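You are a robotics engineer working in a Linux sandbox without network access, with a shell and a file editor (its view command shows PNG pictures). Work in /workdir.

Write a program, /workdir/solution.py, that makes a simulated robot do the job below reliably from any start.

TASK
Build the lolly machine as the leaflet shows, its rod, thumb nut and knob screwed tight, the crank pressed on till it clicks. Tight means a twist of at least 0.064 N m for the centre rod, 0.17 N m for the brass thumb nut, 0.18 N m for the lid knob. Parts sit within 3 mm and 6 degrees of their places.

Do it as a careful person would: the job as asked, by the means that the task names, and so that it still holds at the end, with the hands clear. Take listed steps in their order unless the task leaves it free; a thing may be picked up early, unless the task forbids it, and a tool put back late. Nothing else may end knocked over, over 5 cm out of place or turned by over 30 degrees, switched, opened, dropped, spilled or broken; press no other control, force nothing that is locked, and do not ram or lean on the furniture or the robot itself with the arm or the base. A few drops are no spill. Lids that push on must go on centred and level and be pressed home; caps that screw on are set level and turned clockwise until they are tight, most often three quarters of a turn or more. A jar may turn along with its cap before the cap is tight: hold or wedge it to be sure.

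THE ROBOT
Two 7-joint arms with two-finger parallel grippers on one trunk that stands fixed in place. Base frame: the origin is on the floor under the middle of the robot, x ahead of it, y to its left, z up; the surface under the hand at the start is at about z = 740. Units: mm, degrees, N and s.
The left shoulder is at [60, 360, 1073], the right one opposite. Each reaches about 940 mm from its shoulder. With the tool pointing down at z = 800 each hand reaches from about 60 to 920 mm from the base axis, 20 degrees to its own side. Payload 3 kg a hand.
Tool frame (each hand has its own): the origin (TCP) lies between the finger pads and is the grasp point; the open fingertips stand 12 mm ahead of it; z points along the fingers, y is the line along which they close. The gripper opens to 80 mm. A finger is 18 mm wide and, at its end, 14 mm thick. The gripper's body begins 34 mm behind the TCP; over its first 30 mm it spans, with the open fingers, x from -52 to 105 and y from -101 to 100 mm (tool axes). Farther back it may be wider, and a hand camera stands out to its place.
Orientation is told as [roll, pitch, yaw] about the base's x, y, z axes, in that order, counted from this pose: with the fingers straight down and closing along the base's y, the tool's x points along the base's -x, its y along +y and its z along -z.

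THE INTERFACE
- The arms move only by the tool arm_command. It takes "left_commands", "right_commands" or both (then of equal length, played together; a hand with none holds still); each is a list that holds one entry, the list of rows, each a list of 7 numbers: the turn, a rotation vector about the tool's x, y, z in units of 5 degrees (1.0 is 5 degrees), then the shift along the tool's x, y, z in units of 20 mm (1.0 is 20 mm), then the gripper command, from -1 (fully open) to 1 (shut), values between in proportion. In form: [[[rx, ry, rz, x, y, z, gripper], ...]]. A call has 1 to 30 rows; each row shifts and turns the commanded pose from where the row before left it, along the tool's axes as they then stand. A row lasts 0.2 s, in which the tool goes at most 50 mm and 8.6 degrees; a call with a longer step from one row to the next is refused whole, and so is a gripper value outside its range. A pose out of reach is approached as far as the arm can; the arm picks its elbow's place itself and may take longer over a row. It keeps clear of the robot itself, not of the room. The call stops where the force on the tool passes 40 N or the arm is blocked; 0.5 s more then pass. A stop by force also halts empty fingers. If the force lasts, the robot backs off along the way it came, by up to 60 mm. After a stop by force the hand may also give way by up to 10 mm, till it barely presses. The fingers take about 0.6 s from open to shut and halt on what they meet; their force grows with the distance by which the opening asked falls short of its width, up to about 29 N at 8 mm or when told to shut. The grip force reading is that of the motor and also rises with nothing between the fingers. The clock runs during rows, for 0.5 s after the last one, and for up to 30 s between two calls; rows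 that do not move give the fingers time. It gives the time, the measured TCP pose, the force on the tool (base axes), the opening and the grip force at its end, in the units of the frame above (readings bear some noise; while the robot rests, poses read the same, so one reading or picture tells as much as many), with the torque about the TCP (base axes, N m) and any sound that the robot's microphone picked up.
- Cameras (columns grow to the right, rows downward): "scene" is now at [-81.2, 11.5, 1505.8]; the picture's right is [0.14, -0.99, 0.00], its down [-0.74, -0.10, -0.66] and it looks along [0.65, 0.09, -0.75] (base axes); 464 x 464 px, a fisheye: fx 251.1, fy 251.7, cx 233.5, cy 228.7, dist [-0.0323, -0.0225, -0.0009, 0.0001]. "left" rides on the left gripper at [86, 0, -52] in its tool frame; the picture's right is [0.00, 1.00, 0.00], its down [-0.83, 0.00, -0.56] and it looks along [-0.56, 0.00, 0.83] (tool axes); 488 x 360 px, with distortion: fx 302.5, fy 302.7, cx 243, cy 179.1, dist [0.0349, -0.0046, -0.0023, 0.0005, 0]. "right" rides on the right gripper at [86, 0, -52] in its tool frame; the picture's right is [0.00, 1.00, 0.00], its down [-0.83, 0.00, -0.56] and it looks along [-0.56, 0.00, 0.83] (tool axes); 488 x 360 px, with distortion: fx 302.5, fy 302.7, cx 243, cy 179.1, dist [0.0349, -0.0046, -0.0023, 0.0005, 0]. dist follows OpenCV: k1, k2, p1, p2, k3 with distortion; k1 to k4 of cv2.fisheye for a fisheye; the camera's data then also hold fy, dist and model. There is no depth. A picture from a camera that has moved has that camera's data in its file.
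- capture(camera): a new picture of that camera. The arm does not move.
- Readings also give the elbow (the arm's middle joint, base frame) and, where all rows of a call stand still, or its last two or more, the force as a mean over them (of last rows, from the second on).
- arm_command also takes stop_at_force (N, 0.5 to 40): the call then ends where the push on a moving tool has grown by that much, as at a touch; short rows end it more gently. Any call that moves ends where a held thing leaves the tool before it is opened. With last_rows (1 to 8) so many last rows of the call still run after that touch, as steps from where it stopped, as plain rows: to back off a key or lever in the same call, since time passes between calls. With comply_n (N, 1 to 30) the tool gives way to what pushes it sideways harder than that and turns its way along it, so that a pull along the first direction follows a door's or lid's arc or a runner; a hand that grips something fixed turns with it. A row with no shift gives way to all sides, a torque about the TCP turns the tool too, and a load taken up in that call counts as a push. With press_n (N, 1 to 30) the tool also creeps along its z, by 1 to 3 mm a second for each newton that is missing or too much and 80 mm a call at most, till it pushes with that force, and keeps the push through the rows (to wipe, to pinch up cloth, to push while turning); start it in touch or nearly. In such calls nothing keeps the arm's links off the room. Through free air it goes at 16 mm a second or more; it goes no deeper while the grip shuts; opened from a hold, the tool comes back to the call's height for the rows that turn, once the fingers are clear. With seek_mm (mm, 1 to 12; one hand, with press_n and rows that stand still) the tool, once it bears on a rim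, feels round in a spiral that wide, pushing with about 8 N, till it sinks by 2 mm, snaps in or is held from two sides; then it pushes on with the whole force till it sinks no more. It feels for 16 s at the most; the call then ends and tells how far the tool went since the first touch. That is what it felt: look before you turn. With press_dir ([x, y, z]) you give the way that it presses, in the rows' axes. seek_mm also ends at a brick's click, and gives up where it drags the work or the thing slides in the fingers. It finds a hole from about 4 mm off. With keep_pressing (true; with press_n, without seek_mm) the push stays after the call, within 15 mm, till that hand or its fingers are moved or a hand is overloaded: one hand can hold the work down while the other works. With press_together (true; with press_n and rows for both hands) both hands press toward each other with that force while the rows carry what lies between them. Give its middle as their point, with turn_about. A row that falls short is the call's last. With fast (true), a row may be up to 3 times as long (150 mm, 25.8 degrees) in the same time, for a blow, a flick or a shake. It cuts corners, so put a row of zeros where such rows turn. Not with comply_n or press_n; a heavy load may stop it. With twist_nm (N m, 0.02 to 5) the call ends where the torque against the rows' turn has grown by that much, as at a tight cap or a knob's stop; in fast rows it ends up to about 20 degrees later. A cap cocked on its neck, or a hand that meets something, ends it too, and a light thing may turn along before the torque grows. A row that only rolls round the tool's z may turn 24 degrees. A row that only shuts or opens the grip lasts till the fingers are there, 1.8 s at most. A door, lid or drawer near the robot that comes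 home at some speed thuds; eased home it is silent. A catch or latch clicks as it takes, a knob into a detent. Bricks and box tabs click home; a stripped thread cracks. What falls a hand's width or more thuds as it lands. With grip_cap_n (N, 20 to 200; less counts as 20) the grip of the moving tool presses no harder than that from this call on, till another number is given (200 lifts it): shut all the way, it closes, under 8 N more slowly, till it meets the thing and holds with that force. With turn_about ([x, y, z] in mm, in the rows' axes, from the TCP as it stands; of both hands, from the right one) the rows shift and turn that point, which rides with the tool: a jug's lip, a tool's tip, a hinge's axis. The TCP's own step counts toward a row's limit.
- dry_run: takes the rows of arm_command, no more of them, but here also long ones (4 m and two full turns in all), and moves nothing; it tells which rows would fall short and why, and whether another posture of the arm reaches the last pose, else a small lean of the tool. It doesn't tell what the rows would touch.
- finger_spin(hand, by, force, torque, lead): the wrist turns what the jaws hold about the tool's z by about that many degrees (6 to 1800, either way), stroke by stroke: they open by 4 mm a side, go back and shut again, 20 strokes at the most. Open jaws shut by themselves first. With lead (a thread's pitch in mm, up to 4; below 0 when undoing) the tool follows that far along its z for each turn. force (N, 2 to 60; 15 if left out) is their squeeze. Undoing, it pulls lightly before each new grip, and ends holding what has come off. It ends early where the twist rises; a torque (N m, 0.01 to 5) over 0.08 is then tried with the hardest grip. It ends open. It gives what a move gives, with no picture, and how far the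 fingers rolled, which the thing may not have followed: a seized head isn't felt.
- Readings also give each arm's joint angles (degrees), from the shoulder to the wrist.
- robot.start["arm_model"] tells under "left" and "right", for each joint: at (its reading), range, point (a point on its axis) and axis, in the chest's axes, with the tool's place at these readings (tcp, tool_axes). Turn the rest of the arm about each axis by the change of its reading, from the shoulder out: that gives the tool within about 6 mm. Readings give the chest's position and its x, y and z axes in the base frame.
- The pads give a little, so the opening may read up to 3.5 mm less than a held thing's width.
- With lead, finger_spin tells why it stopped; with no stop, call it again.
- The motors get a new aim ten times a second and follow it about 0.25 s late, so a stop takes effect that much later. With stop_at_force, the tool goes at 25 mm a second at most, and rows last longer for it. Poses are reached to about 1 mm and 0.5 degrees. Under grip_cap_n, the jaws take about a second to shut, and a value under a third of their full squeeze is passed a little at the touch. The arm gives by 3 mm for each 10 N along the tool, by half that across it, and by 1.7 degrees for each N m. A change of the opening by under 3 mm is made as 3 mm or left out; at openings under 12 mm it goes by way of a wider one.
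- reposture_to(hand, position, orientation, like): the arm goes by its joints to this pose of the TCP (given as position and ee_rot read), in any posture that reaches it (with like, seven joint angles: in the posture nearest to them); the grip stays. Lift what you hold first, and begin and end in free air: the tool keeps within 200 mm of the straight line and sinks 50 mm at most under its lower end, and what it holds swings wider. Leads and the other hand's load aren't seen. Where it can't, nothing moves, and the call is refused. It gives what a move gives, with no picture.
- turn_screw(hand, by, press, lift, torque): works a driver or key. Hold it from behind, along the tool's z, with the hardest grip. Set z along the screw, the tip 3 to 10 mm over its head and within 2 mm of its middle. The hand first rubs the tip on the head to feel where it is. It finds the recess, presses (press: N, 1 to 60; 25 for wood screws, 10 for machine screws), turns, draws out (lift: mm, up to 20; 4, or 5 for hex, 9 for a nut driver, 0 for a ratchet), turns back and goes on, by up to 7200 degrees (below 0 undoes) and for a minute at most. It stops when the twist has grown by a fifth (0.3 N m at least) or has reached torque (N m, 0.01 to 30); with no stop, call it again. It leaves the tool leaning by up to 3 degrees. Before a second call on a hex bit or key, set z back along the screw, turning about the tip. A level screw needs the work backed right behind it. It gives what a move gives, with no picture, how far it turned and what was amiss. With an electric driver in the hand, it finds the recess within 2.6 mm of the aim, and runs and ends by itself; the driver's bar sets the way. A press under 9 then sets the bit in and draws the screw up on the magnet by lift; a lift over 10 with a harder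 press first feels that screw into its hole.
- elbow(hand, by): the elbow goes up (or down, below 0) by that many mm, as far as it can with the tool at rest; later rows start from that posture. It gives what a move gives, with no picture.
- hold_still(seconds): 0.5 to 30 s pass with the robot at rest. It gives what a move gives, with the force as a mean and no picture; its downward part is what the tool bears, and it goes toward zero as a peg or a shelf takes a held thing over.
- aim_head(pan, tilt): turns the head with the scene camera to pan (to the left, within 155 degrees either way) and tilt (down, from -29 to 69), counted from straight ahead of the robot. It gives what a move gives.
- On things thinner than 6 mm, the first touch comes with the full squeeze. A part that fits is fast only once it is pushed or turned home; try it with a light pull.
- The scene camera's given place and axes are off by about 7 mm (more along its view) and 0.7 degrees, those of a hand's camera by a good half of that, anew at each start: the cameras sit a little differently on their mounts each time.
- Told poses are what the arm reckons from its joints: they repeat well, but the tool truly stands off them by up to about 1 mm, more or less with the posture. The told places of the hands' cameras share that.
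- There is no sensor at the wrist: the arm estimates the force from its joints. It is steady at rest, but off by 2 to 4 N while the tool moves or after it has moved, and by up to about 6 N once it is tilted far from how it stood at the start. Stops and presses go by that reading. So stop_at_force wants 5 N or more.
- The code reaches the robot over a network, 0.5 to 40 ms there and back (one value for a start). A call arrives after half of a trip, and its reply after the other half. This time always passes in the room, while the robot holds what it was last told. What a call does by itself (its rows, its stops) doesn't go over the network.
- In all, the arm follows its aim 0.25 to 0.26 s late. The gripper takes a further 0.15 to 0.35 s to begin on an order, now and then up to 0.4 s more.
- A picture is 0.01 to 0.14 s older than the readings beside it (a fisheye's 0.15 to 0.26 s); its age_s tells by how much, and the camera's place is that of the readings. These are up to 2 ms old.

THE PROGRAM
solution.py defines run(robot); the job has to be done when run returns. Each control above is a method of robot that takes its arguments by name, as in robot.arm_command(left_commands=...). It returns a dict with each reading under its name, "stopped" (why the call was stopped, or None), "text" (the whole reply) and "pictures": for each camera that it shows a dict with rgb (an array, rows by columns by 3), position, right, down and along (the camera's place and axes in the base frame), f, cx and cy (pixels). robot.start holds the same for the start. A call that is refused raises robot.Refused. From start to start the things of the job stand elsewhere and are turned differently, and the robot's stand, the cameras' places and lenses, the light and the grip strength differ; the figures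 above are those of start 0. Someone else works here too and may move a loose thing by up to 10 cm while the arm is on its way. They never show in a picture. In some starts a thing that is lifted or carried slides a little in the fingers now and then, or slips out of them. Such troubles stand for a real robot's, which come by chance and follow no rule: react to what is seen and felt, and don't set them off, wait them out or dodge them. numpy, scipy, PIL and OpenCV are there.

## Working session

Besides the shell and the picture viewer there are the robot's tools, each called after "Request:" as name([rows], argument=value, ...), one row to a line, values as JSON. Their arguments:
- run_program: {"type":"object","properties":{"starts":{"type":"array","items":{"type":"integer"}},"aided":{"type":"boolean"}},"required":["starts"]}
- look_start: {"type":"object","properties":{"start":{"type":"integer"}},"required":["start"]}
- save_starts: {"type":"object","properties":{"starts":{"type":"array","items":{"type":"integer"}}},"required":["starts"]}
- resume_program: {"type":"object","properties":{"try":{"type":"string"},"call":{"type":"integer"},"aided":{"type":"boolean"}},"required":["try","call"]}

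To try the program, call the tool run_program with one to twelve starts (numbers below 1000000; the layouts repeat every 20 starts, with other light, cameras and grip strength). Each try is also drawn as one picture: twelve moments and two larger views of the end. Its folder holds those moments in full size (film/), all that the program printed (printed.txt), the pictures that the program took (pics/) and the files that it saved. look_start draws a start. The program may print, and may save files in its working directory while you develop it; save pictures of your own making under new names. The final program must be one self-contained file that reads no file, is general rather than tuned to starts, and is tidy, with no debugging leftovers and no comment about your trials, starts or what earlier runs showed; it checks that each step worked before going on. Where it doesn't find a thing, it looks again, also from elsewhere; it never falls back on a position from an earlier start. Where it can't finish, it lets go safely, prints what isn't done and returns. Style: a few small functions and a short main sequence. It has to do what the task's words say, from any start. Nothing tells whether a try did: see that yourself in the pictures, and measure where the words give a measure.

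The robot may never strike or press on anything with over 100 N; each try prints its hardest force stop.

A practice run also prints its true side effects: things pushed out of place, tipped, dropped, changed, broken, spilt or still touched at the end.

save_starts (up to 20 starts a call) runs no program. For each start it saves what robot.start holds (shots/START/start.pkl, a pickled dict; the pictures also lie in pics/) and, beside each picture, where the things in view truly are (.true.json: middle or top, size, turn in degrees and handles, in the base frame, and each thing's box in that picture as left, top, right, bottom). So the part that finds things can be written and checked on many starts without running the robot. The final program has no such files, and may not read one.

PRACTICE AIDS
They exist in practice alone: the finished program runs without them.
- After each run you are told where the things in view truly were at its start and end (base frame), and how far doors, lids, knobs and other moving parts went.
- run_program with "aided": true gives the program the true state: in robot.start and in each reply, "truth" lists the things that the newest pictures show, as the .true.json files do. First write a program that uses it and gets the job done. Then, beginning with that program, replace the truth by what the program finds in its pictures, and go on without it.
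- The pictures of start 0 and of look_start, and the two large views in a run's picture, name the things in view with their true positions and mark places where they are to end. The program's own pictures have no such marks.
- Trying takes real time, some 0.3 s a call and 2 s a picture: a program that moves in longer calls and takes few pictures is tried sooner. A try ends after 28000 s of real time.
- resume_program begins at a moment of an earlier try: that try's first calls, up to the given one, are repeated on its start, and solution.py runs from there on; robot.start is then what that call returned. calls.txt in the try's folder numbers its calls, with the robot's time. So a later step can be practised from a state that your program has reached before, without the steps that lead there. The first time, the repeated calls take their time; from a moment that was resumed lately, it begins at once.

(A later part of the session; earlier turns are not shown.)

```bash
cd /workdir && ls -la . src dev tmp runs | head -120
```

```text
.:
total 68
drwxr-xr-x  9 agent agent 4096 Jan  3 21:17 .
drwxr-xr-x 22 root  root  4096 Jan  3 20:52 ..
-rw-r--r--  1 agent agent 2172 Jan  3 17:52 ba0.py
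drwxr-xr-x  2 agent agent 4096 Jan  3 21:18 dev
-rw-r--r--  1 agent agent 3799 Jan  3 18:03 dimfit.py
-rw-r--r--  1 agent agent 2171 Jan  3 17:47 geo.py
-rw-r--r--  1 agent agent  375 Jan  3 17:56 meas.py
-rw-r--r--  1 agent agent 3306 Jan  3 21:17 mk.py
drwxr-xr-x  2 agent agent 4096 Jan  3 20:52 pics
drwxr-xr-x 26 agent agent 4096 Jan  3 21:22 runs
drwxr-xr-x 22 agent agent 4096 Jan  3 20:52 shots
-rw-r--r--  1 agent agent 3166 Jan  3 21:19 solution.py
drwxr-xr-x  2 agent agent 4096 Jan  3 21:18 src
drwxr-xr-x  3 agent agent 4096 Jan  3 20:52 start0
drwxr-xr-x  2 agent agent 4096 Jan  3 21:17 tmp
-rw-r--r--  1 agent agent  886 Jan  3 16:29 tools.py

dev:
total 28
drwxr-xr-x 2 agent agent 4096 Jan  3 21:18 .
drwxr-xr-x 9 agent agent 4096 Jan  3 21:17 ..
-rw-r--r-- 1 agent agent 2348 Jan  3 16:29 base0.py
-rw-r--r-- 1 agent agent  629 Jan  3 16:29 e1.py
-rw-r--r-- 1 agent agent 1960 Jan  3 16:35 e2.py
-rw-r--r-- 1 agent agent 1209 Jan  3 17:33 e3.py
-rw-r--r-- 1 agent agent 1759 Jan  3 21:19 e4.py

runs:
total 104
drwxr-xr-x 26 agent agent 4096 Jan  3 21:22 .
drwxr-xr-x  9 agent agent 4096 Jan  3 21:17 ..
drwxr-xr-x  3 agent agent 4096 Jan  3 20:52 002_start1
drwxr-xr-x  2 agent agent 4096 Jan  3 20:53 003_start16
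drwxr-xr-x  2 agent agent 4096 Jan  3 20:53 004_start0
drwxr-xr-x  2 agent agent 4096 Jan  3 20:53 005_start0
drwxr-xr-x  4 agent agent 4096 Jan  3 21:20 007_start20
drwxr-xr-x  4 agent agent 4096 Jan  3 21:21 008_start21
drwxr-xr-x  4 agent agent 4096 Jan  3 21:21 008_start22
drwxr-xr-x  4 agent agent 4096 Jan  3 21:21 008_start23
drwxr-xr-x  4 agent agent 4096 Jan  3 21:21 008_start24
drwxr-xr-x  4 agent agent 4096 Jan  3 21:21 008_start25
drwxr-xr-x  4 agent agent 4096 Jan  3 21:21 008_start26
drwxr-xr-x  4 agent agent 4096 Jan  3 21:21 008_start27
drwxr-xr-x  4 agent agent 4096 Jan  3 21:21 008_start28
drwxr-xr-x  4 agent agent 4096 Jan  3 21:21 008_start29
drwxr-xr-x  4 agent agent 4096 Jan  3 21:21 008_start30
drwxr-xr-x  4 agent agent 4096 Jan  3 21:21 008_start31
drwxr-xr-x  4 agent agent 4096 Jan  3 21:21 008_start32
drwxr-xr-x  4 agent agent 4096 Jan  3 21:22 009_start33
drwxr-xr-x  4 agent agent 4096 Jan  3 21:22 009_start34
drwxr-xr-x  4 agent agent 4096 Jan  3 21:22 009_start35
drwxr-xr-x  4 agent agent 4096 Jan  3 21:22 009_start36
drwxr-xr-x  4 agent agent 4096 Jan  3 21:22 009_start37
drwxr-xr-x  4 agent agent 4096 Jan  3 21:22 009_start38
drwxr-xr-x  4 agent agent 4096 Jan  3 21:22 009_start39

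src:
total 28
drwxr-xr-x 2 agent agent 4096 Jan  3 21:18 .
drwxr-xr-x 9 agent agent 4096 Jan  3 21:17 ..
-rw-r--r-- 1 agent agent 1407 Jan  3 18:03 a_head.py
-rw-r--r-- 1 agent agent 3969 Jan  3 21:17 b_shape.py
-rw-r--r-- 1 agent agent 2890 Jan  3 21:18 c_parts.py
-rw-r--r-- 1 agent agent 5822 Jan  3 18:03 d_view.py

tmp:
total 7600
drwxr-xr-x 2 agent agent    4096 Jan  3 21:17 .
drwxr-xr-x 9 agent agent    4096 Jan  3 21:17 ..
-rw-r--r-- 1 agent agent     293 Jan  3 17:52 cal0.pkl
-rw-r--r-- 1 agent agent    1187 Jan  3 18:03 f1.py
-rw-r--r-- 1 agent agent     632 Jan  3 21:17 f2.py
-rw-r--r-- 1 agent agent 1295777 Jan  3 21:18 m.png
-rw-r--r-- 1 agent agent 3395478 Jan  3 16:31 m0.png
-rw-r--r-- 1 agent agent  595352 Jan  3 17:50 m1.png
-rw-r--r-- 1 agent agent 2467113 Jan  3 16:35 m2.png
```

```bash
cd /workdir && for f in src/*.py; do echo "#### $f"; cat $f; done
```

```text
#### src/a_head.py
"""Builds the lolly machine with two arms.

Poses are 4x4 matrices in the base frame, in mm. Parts are found by colour, then measured by fitting the
edges of their models to hand-camera pictures: on the table before each grip, in the fingers before each
insertion, and in the machine afterwards.
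"""
import itertools

import cv2
import numpy as np
from scipy.spatial.transform import Rotation

TABLE = 740.0
UP = np.array([0.0, 0.0, 1.0])


# ---------------------------------------------------------------- poses

def unit(v):
    return v / np.maximum(np.linalg.norm(v, axis=-1, keepdims=True), 1e-9)


def shift(x=0.0, y=0.0, z=0.0):
    pose = np.eye(4)
    pose[:3, 3] = x, y, z
    return pose


def turn(x=0.0, y=0.0, z=0.0):
    """The turn by a rotation vector in degrees."""
    pose = np.eye(4)
    pose[:3, :3] = cv2.Rodrigues(np.radians([x, y, z]))[0]
    return pose


def nudge(six):
    return shift(*six[:3]) @ turn(*six[3:])


def as_six(pose):
    return np.r_[pose[:3, 3], Rotation.from_matrix(pose[:3, :3]).as_rotvec(degrees=True)]


def inv(pose):
    return np.linalg.inv(pose)


def carry(pose, points):
    return np.asarray(points, float) @ pose[:3, :3].T + pose[:3, 3]


def yaw_of(pose):
    return np.degrees(np.arctan2(pose[1, 0], pose[0, 0]))


def wrap(angle):
    return (angle + 180) % 360 - 180


def on_table(x, y, yaw=0.0):
    return shift(x, y, TABLE) @ turn(z=yaw)


#### src/b_shape.py
# ---------------------------------------------------------------- solid models

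def lathe(*profile, sides=36):
    """A solid of revolution, as rings of vertices; the (radius, height) profile runs counter-clockwise."""
    angles = (np.arange(sides) + 0.5) * 2 * np.pi / sides
    return np.array([np.c_[r * np.cos(angles), r * np.sin(angles), np.full(sides, z)] for r, z in profile])


def loft(*levels):
    """A solid through (outline, height) levels, from the bottom up; outlines run counter-clockwise."""
    rings = [np.c_[outline, np.full(len(outline), z)] for outline, z in levels]
    bottom, top = (np.broadcast_to(0.8 * ring[0] + 0.2 * ring.mean(0), ring.shape) for ring in (rings[0], rings[-1]))
    return np.array([bottom, *rings, top])


def rectangle(x0, x1, y0, y1):
    return np.array([(x0, y0), (x1, y0), (x1, y1), (x0, y1)], float)


def box(x0, x1, y0, y1, z0, z1):
    return loft((rectangle(x0, x1, y0, y1), z0), (rectangle(x0, x1, y0, y1), z1))


def squircle(half, power=4.0, sides=40):
    angles = (np.arange(sides) + 0.5) * 2 * np.pi / sides
    rays = np.c_[np.cos(angles), np.sin(angles)]
    return half * rays / (np.abs(rays) ** power).sum(1, keepdims=True) ** (1 / power)


def mirrored(solid):
    return [solid, solid[:, ::-1] * (-1, 1, 1)]


class Shape:
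    """A union of solids: its triangles, and points along its edges with the normals of both faces."""

    def __init__(self, *solids, spacing=2.0):
        edges, triangles = [], []
        for rings in solids:
            following = np.roll(rings, -1, 1)
            a, b, c, d = rings[:-1], following[:-1], following[1:], rings[1:]
            normal = unit(np.cross(c - a, d - b))
            first = 0 if np.allclose(rings[0], rings[-1]) else 1
            edges += [np.stack([a, b, normal, np.roll(normal, 1, 0)], -2)[first:].reshape(-1, 4, 3),
                      np.stack([a, d, normal, np.roll(normal, 1, 1)], -2).reshape(-1, 4, 3)]
            triangles += [np.stack(corners, -2).reshape(-1, 3, 3) for corners in ((a, b, c), (a, c, d))]
        edges, triangles = np.concatenate(edges), np.concatenate(triangles)
        area = np.linalg.norm(np.cross(triangles[:, 1] - triangles[:, 0], triangles[:, 2] - triangles[:, 0]), axis=1)
        self.triangles = triangles[area > 1e-6]
        length = np.linalg.norm(edges[:, 1] - edges[:, 0], axis=1)
        flat = (edges[:, 2] * edges[:, 3]).sum(1)
        count = np.where((length > 1e-6) & (flat < 0.9999), np.maximum(np.round(length / spacing), 1), 0).astype(int)
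        which = np.repeat(np.arange(len(edges)), count)
        along = (np.arange(len(which)) - np.repeat(np.cumsum(count) - count, count) + 0.5) / count[which]
        run = edges[which, 1] - edges[which, 0]
        self.points, self.tangents = edges[which, 0] + run * along[:, None], unit(run)
        self.normals, self.sharp = edges[which, 2:], flat[which] < 0.88

    def outline(self, pose, eye, blockers=()):
        """Indices of the edge points that an eye sees as a crease or a contour."""
        local = carry(inv(pose), eye)
        facing = np.einsum('nij,nj->ni', self.normals, unit(local - self.points)) > 0.02
        seen = np.flatnonzero((facing[:, 0] != facing[:, 1]) | (facing[:, 0] & self.sharp))
        lifted = carry(pose, self.points[seen] + 0.25 * unit(self.normals[seen].sum(1)))
        triangles = np.concatenate([carry(pose, self.triangles), *blockers])
        return seen[~hidden(lifted, eye, triangles)]


def hidden(points, eye, triangles):
    """Which points lie behind one of the triangles."""
    a, b, c = np.moveaxis(triangles - eye, 1, 0).astype(np.float32)
    normal = np.cross(b - a, c - a)
    depth = (normal * a).sum(1)
    a, b, c, normal, depth = (v[depth < 0] for v in (a, b, c, normal, depth))
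    rays = (points - eye).astype(np.float32)
    covered = rays @ normal.T < depth
    for p, q in ((a, b), (b, c), (c, a)):
        covered &= rays @ np.cross(p, q).T <= 0
    return covered.any(1)


#### src/c_parts.py
# ---------------------------------------------------------------- the kit
# Each part has its own frame as it sits in the machine: z up from its underside, the front toward -y.

def ring(*profile):
    return lathe(*profile, profile[0])


def forward(solid, height=0.0):
    """Lays a solid of revolution so that its axis points to the front."""
    return carry(shift(z=height) @ turn(x=90), solid)


def body_solids():
    half = [(23, -111), (28, -109), (32.3, -105), (57.3, -50.5), (57.3, 47.5), (54.3, 54.5), (47.3, 57.5)]
    foot = np.array(half + [(-x, y) for x, y in half[::-1]])
    rail = np.array([(29.8, -59.2), (29.8, -50.5), (25.8, -50.5), (25.8, -56.3), (21, -56.3), (21, -59.2)])
    return [loft((foot, 0), (foot, 7.7)),
            loft((squircle(51), 7.7), (squircle(43.2), 24.5), (squircle(39.8), 93), (squircle(33), 105)),
            box(-29.8, 29.8, -50.5, -38, 7.7, 81.8), box(-29.8, 29.8, -59.2, -50.5, 7.7, 26.5),
            *mirrored(loft((rail, 26.5), (rail, 81.8))),
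            carry(shift(y=-86.3), ring((17.3, 7.7), (19.8, 7.7), (19.8, 13.4), (17.3, 13.4))),
            lathe((2.9, 105), (2.9, 116.4), (0, 116.4), sides=16)]


def globe_profile():
    angles = np.linspace(-1, 1, 13) * np.arccos(0.6)
    return [(30, 0), *zip(50 * np.cos(angles), 50 + 50 * np.sin(angles)), (30, 100), (27.1, 100), (27.1, 91)]


SHAPES = {
    'body': Shape(*body_solids()),
    'dish': Shape(lathe((0, 0), (16, 0), (16.5, 8.8), (21, 17.6), (19.8, 17.6), (15.3, 8.8), (14.7, 1.9), (0, 1.9))),
    'chute': Shape(box(-24.8, 24.8, -2, 2, 0, 28), box(-13.9, 13.9, -19.7, -2, 21.5, 23.5),
                   *mirrored(box(11, 13.9, -19.7, -2, 5.3, 21.5))),
    'coin': Shape(box(-24.9, 24.9, -2, 2, 0, 46), forward(lathe((13, 2), (13, 14.3), (3.6, 14.3), (3.6, 22), (0, 22)), 19)),
    'crank': Shape(box(-19.7, 19.7, -21.7, -10.2, -4.8, 4.8), forward(lathe((3.6, 10), (3.6, 0), (8, 0), (8, 10), (0, 10)))),
    'rod': Shape(lathe((0, 0), (6, 0), (6, 126), (3.7, 126), (3.7, 184), (0, 184), sides=20)),
    'bowl': Shape(ring((6.6, 0), (32.4, 0), (32.4, 32.5), (29, 32.5), (29, 4), (6.6, 4))),
    'rotor': Shape(ring((6.6, 0), (27.4, 0), (27.4, 10), (10.9, 10), (10.9, 20), (6.6, 20))),
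    'guard': Shape(ring((6.6, 0), (27.4, 0), (27.4, 2.6), (10.9, 2.6), (10.9, 16.8), (6.6, 16.8))),
    'seat': Shape(ring((25.3, 0), (28.5, 0), (28.5, 5.5), (34, 5.5), (34, 15.5), (30.7, 15.5), (30.7, 9.2), (25.3, 9.2))),
    'globe': Shape(lathe(*globe_profile())),
    'plate': Shape(ring((4.8, 0), (25.5, 0), (25.5, 6.2), (29.9, 6.2), (29.9, 8.9), (10.9, 8.9), (10.9, 16.9), (4.8, 16.9))),
    'nut': Shape(ring((4.2, 0), (11.7, 0), (11.7, 14.2), (4.2, 14.2))),
    'lid': Shape(ring((4.8, 0), (34, 0), (34, 11), (33.2, 16.5), (31, 21.3), (25, 26.2), (15, 30.1), (4.8, 32.2))),
    'knob': Shape(lathe((0, 0), (9.6, 0), (9.6, 6), (13.9, 6), (13.9, 18.9), (11.8, 21), (0, 21))),
}


#### src/d_view.py
# ---------------------------------------------------------------- pictures and edge fitting

class View:
    """A hand-camera picture with the camera's pose."""

    def __init__(self, picture, camera, blockers=()):
        self.rgb = picture['rgb']
        self.image = cv2.GaussianBlur(self.rgb.astype(np.float32), (0, 0), 0.6)
        self.focal = np.array([picture['f'], picture['fy']])
        self.centre = np.array([picture['cx'], picture['cy']])
        self.dist = np.array(picture['dist'], float)
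        self.camera, self.blockers = camera, list(blockers)
        self.size = np.array(self.rgb.shape[1::-1])

    @property
    def eye(self):
        return self.camera[:3, 3]

    def project(self, points, camera=None):
        local = carry(inv(self.camera if camera is None else camera), points)
        x, y = np.moveaxis(np.clip(local[..., :2] / np.maximum(local[..., 2:], 1e-3), -1.5, 1.5), -1, 0)
        k1, k2, p1, p2, k3 = self.dist
        rr = x * x + y * y
        scale = 1 + rr * (k1 + rr * (k2 + rr * k3))
        return np.stack([x * scale + 2 * p1 * x * y + p2 * (rr + 2 * x * x),
                         y * scale + p1 * (rr + 2 * y * y) + 2 * p2 * x * y], -1) * self.focal + self.centre

    def inside(self, pixels, margin=3):
        return ((pixels > margin) & (pixels < self.size - 1 - margin)).all(-1)

    def sample(self, image, pixels):
        return cv2.remap(image, pixels.astype(np.float32), None, cv2.INTER_LINEAR, borderMode=cv2.BORDER_REPLICATE)

    def edge_points(self, shape, pose, blockers=()):
        """The visible edge points of a shape: indices, pixels and normals in the picture."""
        seen = shape.outline(pose, self.eye, [*self.blockers, *blockers])
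        pixels = self.project(carry(pose, shape.points[seen]))
        run = self.project(carry(pose, shape.points[seen] + 0.1 * shape.tangents[seen])) - pixels
        keep = self.inside(pixels)
        return seen[keep], pixels[keep], unit(run[keep, ::-1] * (1, -1))

    def contrast(self, pixels, normals, reach):
        """The strength of the picture's edges at half-pixel steps along each normal."""
        steps = np.arange(-2 * reach - 2, 2 * reach + 3) / 2
        line = pixels[:, None] + steps[:, None] * normals[:, None]
        aside = (normals[:, ::-1] * (1, -1))[:, None]
        profile = sum(self.sample(self.image, line + k * aside) for k in (-1.2, 0, 1.2)) / 3
        return np.linalg.norm(profile[:, 2:] - profile[:, :-2], axis=2), steps[1:-1]

    def nearest_edges(self, pixels, normals, reach):
        """For each point the offset along its normal to the likeliest edge, and a weight from 0 to 1."""
        strength, steps = self.contrast(pixels, normals, reach)
        before, here, after = strength[:, :-2], strength[:, 1:-1], strength[:, 2:]
        weight = np.where((here >= before) & (here > after), here ** 2 / (here ** 2 + 7.0 ** 2), 0)
        best = (weight * here ** 0.3 * np.exp(-(steps[1:-1] / reach) ** 2)).argmax(1)
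        before, here, after, weight = (v[np.arange(len(best)), best] for v in (before, here, after, weight))
        fraction = np.clip((before - after) / np.minimum(2 * (before - 2 * here + after), -1e-6), -0.5, 0.5)
        return steps[1:-1][best] + fraction / 2, weight


def adjust(scene, spread, reaches=(5, 3, 2, 2)):
    """Least-squares fit of model edges to pictures.

    scene(parameters) lists (view, camera pose, shape, pose); spread is each parameter's prior spread about 0.
    Returns the parameters and, for each entry, the share of its edge points that lie on an edge.
    """
    spread = np.asarray(spread, float)
    values, shares = np.zeros(len(spread)), []
    for reach in reaches:
        entries, matches = scene(values), []
        for view, camera, shape, pose in entries:
            others = [carry(p, s.triangles) for v, _, s, p in entries if v is view and p is not pose]
            seen, pixels, normals = view.edge_points(shape, view.camera @ inv(camera) @ pose,
                                                     [carry(view.camera @ inv(camera), t) for t in others])
            offset, weight = view.nearest_edges(pixels, normals, reach) if len(seen) else (np.zeros(0), np.zeros(0))
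            matches.append((seen, pixels + offset[:, None] * normals, normals, weight))

        def misses(trial):
            return [((view.project(carry(pose, shape.points[seen]), camera) - found) * normals).sum(1)
                    for (view, camera, shape, pose), (seen, found, normals, _) in zip(scene(trial), matches)]

        miss, weight = np.concatenate(misses(values)), np.concatenate([m[3] for m in matches])
        slopes = np.stack([np.concatenate(misses(values + 0.01 * e)) - miss for e in np.eye(len(values))], 1) / 0.01
        step = np.zeros(len(values))
        for width in np.geomspace(reach / 2, reach / 4, 6):
            weighted = slopes.T * weight / (1 + ((miss + slopes @ step) / width) ** 2) ** 2
            step = -np.linalg.solve(weighted @ slopes + np.diag(spread ** -2), weighted @ miss + values / spread ** 2)
        values = values + step
        shares = [(m[3] * (abs(e) < 0.8)).sum() / max(len(e), 15) for m, e in zip(matches, misses(values))]
    return values, shares


def fit(views, shape, pose, spread, reaches=(5, 3, 2, 2), about=None):
    """Refines a shape's pose; spread holds the freedom of three shifts and three turns in the frame `about`."""
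    about = pose if about is None else about
    free = np.flatnonzero(spread)

    def moved(values):
        six = np.zeros(6)
        six[free] = values
        return about @ nudge(six) @ inv(about) @ pose

    values, shares = adjust(lambda v: [(view, view.camera, shape, moved(v)) for view in views],
                            np.asarray(spread)[free], reaches)
    return moved(values), float(np.mean(shares))
```

```bash
cd /workdir && for f in dev/base0.py dev/e4.py dimfit.py tools.py geo.py mk.py; do echo "#### $f"; cat $f; done
```

```text
#### dev/base0.py
import numpy as np, cv2, json, pickle, time
from scipy.spatial.transform import Rotation as Rot
R0=np.diag([-1.,1.,-1.])
def rpy(r=0,p=0,y=0): return Rot.from_euler('xyz',[r,p,y],degrees=True).as_matrix()@R0
CAM=np.array([86.,0,-52]); CAMR=np.array([[0,1,0],[-0.8275,0,-0.5615],[-0.5615,0,0.8275]]).T
class Bot:
    def __init__(s,robot):
        s.r=robot; s.last=robot.start; s.grip={'left':-1.,'right':-1.}
        for h in s.grip:
            if robot.start[h+'_grip_force']>5: s.grip[h]=1.
        s.n=0
    def pose(s,h): return np.array(s.last[h+'_position'],float), rpy(*s.last[h+'_ee_rot'])
    def upd(s,rep):
        s.last={**s.last,**rep}; return rep
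    def rows(s,h,p,R,step=45,ang=8,g=None,frm=None):
        p0,Ra=frm or s.pose(h)
        if p is None: p=p0
        if R is None: R=Ra
        p=np.array(p,float)
        rv=Rot.from_matrix(Ra.T@R).as_rotvec(degrees=True)
        n=max(1,int(np.ceil(max(np.linalg.norm(p-p0)/step,np.linalg.norm(rv)/ang))))
        out=[];Rc=Ra
        for i in range(n):
            d=Rc.T@((p-p0)/n)
            out.append([*(rv/n/5),*(d/20),s.grip[h] if g is None else g])
            Rc=Rc@Rot.from_rotvec(rv/n,degrees=True).as_matrix()
        return [[float(x) for x in r] for r in out]
    def cmd(s,h,rows,**kw):
        s.grip[h]=rows[-1][6]
        return s.upd(s.r.arm_command(**{h+'_commands':[rows]},**kw))
    def move(s,h,p=None,R=None,step=45,ang=8,g=None,**kw):
        rows=s.rows(h,p,R,step,ang,g)
        for i in range(0,len(rows),30):
            rep=s.cmd(h,rows[i:i+30],**kw)
            if rep['stopped']: print('STOP',h,rep['stopped']); break
        return rep
    def still(s,h,n=2,g=None,**kw):
        return s.cmd(h,[[0,0,0,0,0,0,s.grip[h] if g is None else g]]*n,**kw)
    def cap(s,c,name=None):
        rep=s.upd(s.r.capture(camera=c)); pic=rep['pictures'][c]
        if name:
            pickle.dump({'pic':pic,'truth':rep.get('truth'),'pose':s.pose(c) if c!='scene' else None},open(name+'.pkl','wb'))
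            cv2.imwrite(name+'.png',pic['rgb'][:,:,::-1])
        return pic
    def look_pose(s,target,dist,elev,azim):
        """camera looks at target from dist, looking down by elev, heading azim"""
        R=Rot.from_euler('z',azim,degrees=True).as_matrix()@rpy(0,elev-55.84,0)
        along=R@CAMR[:,2]
        return np.array(target)-along*dist-R@CAM,R
#### dev/e4.py
import pickle,time
DOWN=np.diag([-1.,1,-1,1])
def tool(x,y,z,yaw=0,pitch=0): return shift(x,y,z)@turn(z=yaw)@turn(y=pitch)@DOWN
def told(rep,h):
    T=shift(*rep[h+'_position']); T[:3,:3]=Rotation.from_euler('xyz',rep[h+'_ee_rot'],degrees=True).as_matrix(); return T@DOWN
def rows(a,b,n,g):
    rv=as_six(inv(a)@b)[3:]/n; d=(b[:3,3]-a[:3,3])/n; out=[]; R=a[:3,:3]
    for i in range(n):
        out.append([float(v) for v in (*rv/5,*(R.T@d)/20,g)]); R=R@turn(*rv)[:3,:3]
    return out
def run(robot):
    np.set_printoptions(suppress=True,precision=2,linewidth=200)
    H=('left','right'); aim={h:told(robot.start,h) for h in H}; data=[]; J=[]; last={}
    def go(L,R,g=-1):
        t=dict(left=L,right=R)
        n=int(max(max(np.linalg.norm(s[:3])/48,np.linalg.norm(s[3:])/8.4) for s in [as_six(inv(aim[h])@t[h]) for h in H]))+1
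        rep=robot.arm_command(**{h+'_commands':[rows(aim[h],t[h],n,g)] for h in H}); aim.update(t)
        e=[as_six(inv(aim['left'])@told(rep,'left'))]
        rep=robot.hold_still(seconds=0.5); e.append(as_six(inv(aim['left'])@told(rep,'left')))
        J.append(e); last.update(rep)
        return rep
    def cap():
        for h in H:
            rep={**last,**robot.capture(camera=h)}; data.append(dict(hand=h,pic=rep['pictures'][h],tool=told(rep,h),truth=rep.get('truth'),width=rep[h+'_width'],q=rep[h+'_joint angles']))
    go(*[tool(*aim[h][:2,3],1080) for h in H])
    for x,yl,yr in [(620,400,-130),(620,130,-400),(400,130,-400),(400,400,-130)]:
        go(tool(x,yl,1080,0,15),tool(x,yr,1080,0,15)); cap()
    go(aim['left'],aim['right'],0.3); last.update(robot.hold_still(seconds=0.5)); cap()
    pickle.dump(dict(data=data,J=J,start={k:v for k,v in robot.start.items() if k!='pictures'}),open('survey.pkl','wb'))
#### dimfit.py
# offline: fit model dimensions
import sys
exec(open('src/a_head.py').read()+open('src/b_shape.py').read()+open('src/d_view.py').read())
import meas, geo
from tools import montage
np.set_printoptions(suppress=True,linewidth=170,precision=2)
def cam(p):
    T=np.eye(4); u,_,vt=np.linalg.svd(geo.RM(p)); T[:3,:3]=u@vt; T[:3,3]=p['position']; return T
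def V(n,d='runs/004_start0/'):
    p=meas.pic(n,d); return View(p,cam(p))
def overlay(view,items,scale=4,pad=12,gamma=0.7,size=None,camera=None):
    px=[]
    for i,(s,p) in enumerate(items):
        px.append(view.edge_points(s,p,[carry(q,t.triangles) for j,(t,q) in enumerate(items) if j!=i])[1])
    px=np.concatenate(px)
    if len(px)==0: px=np.array([[0,0],[487,359.]])
    lo=np.maximum(px.min(0).astype(int)-pad,0); hi=np.minimum(px.max(0).astype(int)+pad,view.size)
    if size: scale=size/max(hi-lo)
    im=view.rgb[lo[1]:hi[1],lo[0]:hi[0],::-1]; im=(255*(im/255.)**gamma).astype(np.uint8)
    im=cv2.resize(im,None,fx=scale,fy=scale,interpolation=cv2.INTER_CUBIC)
    for u in (px-lo+0.5)*scale-0.5: cv2.circle(im,(int(u[0]*16),int(u[1]*16)),14,(0,255,0),-1,cv2.LINE_AA,4)
    return np.ascontiguousarray(im[::-1,::-1])
class Lin:
    """shape whose points depend linearly on dims (topology frozen)"""
    def __init__(s,make,d0,keys,spacing=2.0):
        import builtins
        s.base=Shape(*make(**d0),spacing=spacing); s.D=[]
        rec=[]; orig=np.repeat
        def pts(d):
            # re-sample with the base counts
            out=[]; tr=[]
            for r0,r1 in zip(make(**d0),make(**d)):
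                es=[]
                for rings in (r0,r1):
                    f=np.roll(rings,-1,1); a,b,c,dd=rings[:-1],f[:-1],f[1:],rings[1:]
                    n=unit(np.cross(c-a,dd-b)); first=0 if np.allclose(r0[0],r0[-1]) else 1
                    es.append(np.concatenate([np.stack([a,b,n,np.roll(n,1,0)],-2)[first:].reshape(-1,4,3),np.stack([a,dd,n,np.roll(n,1,1)],-2).reshape(-1,4,3)]))
                e,e1=es; L=np.linalg.norm(e[:,1]-e[:,0],axis=1); fl=(e[:,2]*e[:,3]).sum(1)
                cnt=np.where((L>1e-6)&(fl<0.9999),np.maximum(np.round(L/spacing),1),0).astype(int)
                w=np.repeat(np.arange(len(e)),cnt); al=(np.arange(len(w))-np.repeat(np.cumsum(cnt)-cnt,cnt)+0.5)/cnt[w]
                out.append(e1[w,0]+(e1[w,1]-e1[w,0])*al[:,None])
            return np.concatenate(out)
        for k in keys: s.D.append((pts({**d0,k:d0[k]+0.01})-s.base.points)/0.01)
    def at(s,v):
        import copy
        b=copy.copy(s.base); b.points=s.base.points+np.tensordot(v,np.array(s.D),1) if len(v) else b.points; return b
def dimfit(make,d0,keys,groups,rounds=3,pose_spread=(3,3,0.3,0,0,3),view_spread=0.25,reach=(4,3,2),dspread=1.5,spacing=2.0):
    """groups: list of (views,pose)"""
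    d=dict(d0); poses=[g[1] for g in groups]; free=np.flatnonzero(pose_spread)
    nv=sum(len(g[0]) for g in groups)
    for it in range(rounds):
        L=Lin(make,d,keys,spacing); nk=len(keys)
        def P(v,i):
            six=np.zeros(6); six[free]=v[nk+i*len(free):nk+(i+1)*len(free)]; return poses[i]@nudge(six)
        def scene(v):
            sh=L.at(v[:nk]); out=[]; k=nk+len(groups)*len(free)
            for i,(views,_) in enumerate(groups):
                for w in views:
                    out.append((w,shift(*v[k:k+3])@w.camera,sh,P(v,i))); k+=3
            return out
        v,sh=adjust(scene,np.r_[[dspread]*nk,np.tile(np.array(pose_spread)[free],len(groups)),[view_spread/4]*(3*nv)],reach if it==0 else (2,2))
        sc=scene(v)
        for k,x in zip(keys,v): d[k]=round(d[k]+x,2)
        poses=[P(v,i) for i in range(len(groups))]
    print({k:float(d[k]) for k in d}); print('  shares',np.array(sh),'pose',[as_six(p) for p in poses],'vshift',abs(v[-3*nv:]).max().round(2))
    return d,poses
#### tools.py
import cv2, numpy as np, sys, json, glob, os
def montage(files, cols, out, scale=1.0, crop=None, labels=True):
    ims=[]
    for f in files:
        im=cv2.imread(f) if isinstance(f,str) else f
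        if crop: im=im[crop[1]:crop[3],crop[0]:crop[2]]
        im=cv2.resize(im,None,fx=scale,fy=scale,interpolation=cv2.INTER_CUBIC if scale>1 else cv2.INTER_AREA)
        if labels and isinstance(f,str): cv2.putText(im,os.path.basename(f)[:-4],(3,12),0,0.4,(0,255,255),1)
        ims.append(im)
    h=max(i.shape[0] for i in ims); w=max(i.shape[1] for i in ims)
    rows=(len(ims)+cols-1)//cols
    M=np.zeros((rows*h,cols*w,3),np.uint8)
    for k,i in enumerate(ims):
        M[k//cols*h:k//cols*h+i.shape[0],k%cols*w:k%cols*w+i.shape[1]]=i
    cv2.imwrite(out,M)
if __name__=='__main__':
    cols=int(sys.argv[1]); scale=float(sys.argv[2]); montage(sys.argv[4:],cols,sys.argv[3],scale)
#### geo.py
import numpy as np, cv2, pickle
from scipy.spatial.transform import Rotation as Rot
def load(f): return pickle.load(open(f,'rb'))
def KM(p): return np.array([[p['f'],0,p['cx']],[0,p['fy'],p['cy']],[0,0,1.]])
def RM(p): return np.array([p['right'],p['down'],p['along']]).T
def ray(p,uv):
    uv=np.array(uv,float).reshape(-1,1,2)
    if p['model']=='fisheye': n=cv2.fisheye.undistortPoints(uv,KM(p),np.array(p['dist']))
    else: n=cv2.undistortPoints(uv,KM(p),np.array(p['dist']))
    n=np.c_[n.reshape(-1,2),np.ones(len(uv))]
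    return n@RM(p).T
def hit(p,uv,n,d):
    r=ray(p,uv); n=np.array(n,float); o=np.array(p['position'])
    return o+r*((d-o@n)/(r@n))[:,None]
def proj(p,X):
    X=(np.array(X,float).reshape(-1,3)-p['position'])@RM(p)
    if p['model']=='fisheye': return cv2.fisheye.projectPoints(X.reshape(-1,1,3),np.zeros(3),np.zeros(3),KM(p),np.array(p['dist']))[0].reshape(-1,2)
    return cv2.projectPoints(X,np.zeros(3),np.zeros(3),KM(p),np.array(p['dist']))[0].reshape(-1,2)
def ortho(p,o,ax,ay,xr,yr,s=4,grid=10,gamma=1.0):
    """resample picture on plane o+x*ax+y*ay; y up"""
    xs=np.arange(xr[0],xr[1],1/s); ys=np.arange(yr[1],yr[0],-1/s)
    X,Y=np.meshgrid(xs,ys); P=np.array(o)+X[...,None]*np.array(ax)+Y[...,None]*np.array(ay)
    uv=proj(p,P.reshape(-1,3)).reshape(*X.shape,2).astype(np.float32)
    im=cv2.remap(p['rgb'][:,:,::-1].copy(),uv[...,0],uv[...,1],cv2.INTER_CUBIC)
    im=(255*(im/255.)**gamma).astype(np.uint8)
    if grid:
        ov=im.copy()
        for x in range(int(np.ceil(xr[0]/grid))*grid,int(xr[1])+1,grid):
            c=int(round((x-xr[0])*s)); cv2.line(ov,(c,0),(c,im.shape[0]),(255,255,0),1)
        for y in range(int(np.ceil(yr[0]/grid))*grid,int(yr[1])+1,grid):
            c=int(round((yr[1]-y)*s)); cv2.line(ov,(0,c),(im.shape[1],c),(255,255,0),1)
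        im=cv2.addWeighted(im,0.75,ov,0.25,0)
        k=grid*(1 if s*grid>=35 else 2)
        for x in range(int(np.ceil(xr[0]/k))*k,int(xr[1])+1,k): cv2.putText(im,str(x),(int((x-xr[0])*s)+1,10),0,0.35,(0,255,255),1)
        for y in range(int(np.ceil(yr[0]/k))*k,int(yr[1])+1,k): cv2.putText(im,str(y),(0,int((yr[1]-y)*s)-2),0,0.35,(0,255,255),1)
    return im
#### mk.py
from dimfit import *
def body(top,th,sz,sh,lz,lh,fh,bz,bw,by,my,fy,fw,ft,fx,sx,rx,y0,y1,y2,sf,ry,ro,ri,rz,sr,st):
    foot=np.array([(-fw+7,fy),(fw-7,fy),(fw-2,fy+1.8),(fw+2,fy+6),(bw,my),(bw,by-10),(bw-3,by-3),(bw-10,by),(-bw+10,by),(-bw+3,by-3),(-bw,by-10),(-bw,my),(-fw-2,fy+6),(-fw+2,fy+1.8)])
    rail=np.array([(fx,y2),(fx,y0),(sx,y0),(sx,y1),(rx,y1),(rx,y2)])
    return [loft((foot,0),(foot,bz)),loft((squircle(fh),bz),(squircle(lh),lz),(squircle(sh),sz),(squircle(th),top)),
      box(-fx,fx,y0,-38,bz,ft),box(-fx,fx,y2,y0,bz,sf),*mirrored(loft((rail,sf),(rail,ft))),
      carry(shift(0,ry),lathe((ri,bz),(ro,bz),(ro,rz),(ri,rz),(ri,bz))),lathe((sr,top),(sr,st),(0,st),sides=16)]
def ring(*p,**k): return lathe(*p,p[0],**k)
FWD=turn(x=90)
M={
'body':(body,dict(top=105,th=33,sz=92,sh=40,lz=24,lh=44,fh=51,bz=8,bw=57.5,by=58,my=-51,fy=-112,fw=30,ft=82,fx=30,sx=25.7,rx=21,y0=-51,y1=-56.5,y2=-59.3,sf=26,ry=-86,ro=19.8,ri=17.3,rz=13,sr=3,st=117),on_table(476,20,-58)@shift(0,27)),
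'dish':(lambda r0,r1,z1,r2,h,w,fz:[lathe((0,0),(r0,0),(r1,z1),(r2,h),(r2-w,h),(r1-w,z1),(r0-w,fz),(0,fz))],dict(r0=16.5,r1=17,z1=8,r2=21,h=18,w=1.5,fz=2),on_table(497,468)),
'bowl':(lambda r,h,ri,fz,hr:[ring((hr,0),(r,0),(r,h),(ri,h),(ri,fz),(hr,fz))],dict(r=32.5,h=33,ri=29,fz=3,hr=6.5),on_table(622,395)),
'rotor':(lambda r,d,hub,h,hr:[ring((hr,0),(r,0),(r,d),(hub,d),(hub,h),(hr,h))],dict(r=27.5,d=10,hub=11,h=20,hr=6.5),on_table(748,-17)),
'guard':(lambda r,d,hub,h,hr:[ring((hr,0),(r,0),(r,d),(hub,d),(hub,h),(hr,h))],dict(r=27.5,d=3,hub=11,h=17,hr=6.5),on_table(701,242)),
'seat':(lambda r,h,sp,sz,ri,st,rh:[ring((rh,0),(sp,0),(sp,sz),(r,sz),(r,h),(ri,h),(ri,st),(rh,st))],dict(r=34,h=16,sp=28.5,sz=6,ri=31,st=10,rh=25),on_table(387,-187)),
'plate':(lambda r,z0,z1,sp,hub,h,hr:[ring((hr,0),(sp,0),(sp,z0),(r,z0),(r,z1),(hub,z1),(hub,h),(hr,h))],dict(r=30,z0=5,z1=8,sp=26,hub=11,h=17,hr=4.5),on_table(617,-169)),
'lid':(lambda r,z0,z1,z2,z3,h,hr:[ring((hr,0),(r,0),(r,z0),(31,z1),(25,z2),(15,z3),(hr,h))],dict(r=34,z0=14,z1=21,z2=26,z3=30,h=32,hr=5),on_table(372,-322)),
'nut':(lambda r,h,hr:[ring((hr,0),(r,0),(r,h),(hr,h))],dict(r=12,h=14,hr=4),on_table(664,-86)),
'knob':(lambda r,z0,z1,rt,h,rb:[lathe((0,0),(rb,0),(rb,z0),(r,z0),(r,z1),(rt,h),(0,h))],dict(r=14,z0=6,z1=19,rt=12,h=21,rb=10),on_table(543,-134)),
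'globe':(lambda R,zc,rn,ri,h:[lathe((rn,0),*[(R*np.cos(a),zc+R*np.sin(a)) for a in np.linspace(-1,1,13)*np.arccos(rn/R)],(rn,h),(ri,h),(ri,h-9))],dict(R=50,zc=50,rn=30,ri=27,h=100),on_table(507,-395)),
'chute':(lambda w,t,h,hw,hd,z0,z1,wt:[box(-w,w,-t,t,0,h),box(-hw,hw,-hd,-t,z1-2,z1),*mirrored(box(hw-wt,hw,-hd,-t,z0,z1-2))],dict(w=25,t=2,h=28,hw=14,hd=20,z0=5,z1=23,wt=3),shift(622,211,752)@turn(z=173)@turn(x=16)@shift(0,9,-14)),
'coin':(lambda w,t,h,bz,br,bl,sr,sl:[box(-w,w,-t,t,0,h),carry(shift(0,0,bz)@FWD,lathe((br,t),(br,bl),(sr,bl),(sr,sl),(0,sl)))],dict(w=25,t=2,h=46,bz=19,br=13,bl=14,sr=3,sl=22),shift(475,291,770.5)@turn(z=-92)@turn(x=2)@shift(0,10,-23)),
'crank':(lambda w,t,hl,hr,L,br:[box(-w,w,-L,-hl,-t,t),carry(FWD,lathe((br,hl),(br,0),(hr,0),(hr,hl)))],dict(w=20,t=5,hl=11,hr=8,L=22,br=3.3),shift(641,-6,748)@turn(z=41)@turn(x=14)@shift(0,11,0)),
'rod':(lambda r,s,rt,h:[lathe((0,0),(r,0),(r,s),(rt,s),(rt,h),(0,h),sides=24)],dict(r=6,s=126,rt=4,h=184),shift(480,205,746)),
}
```

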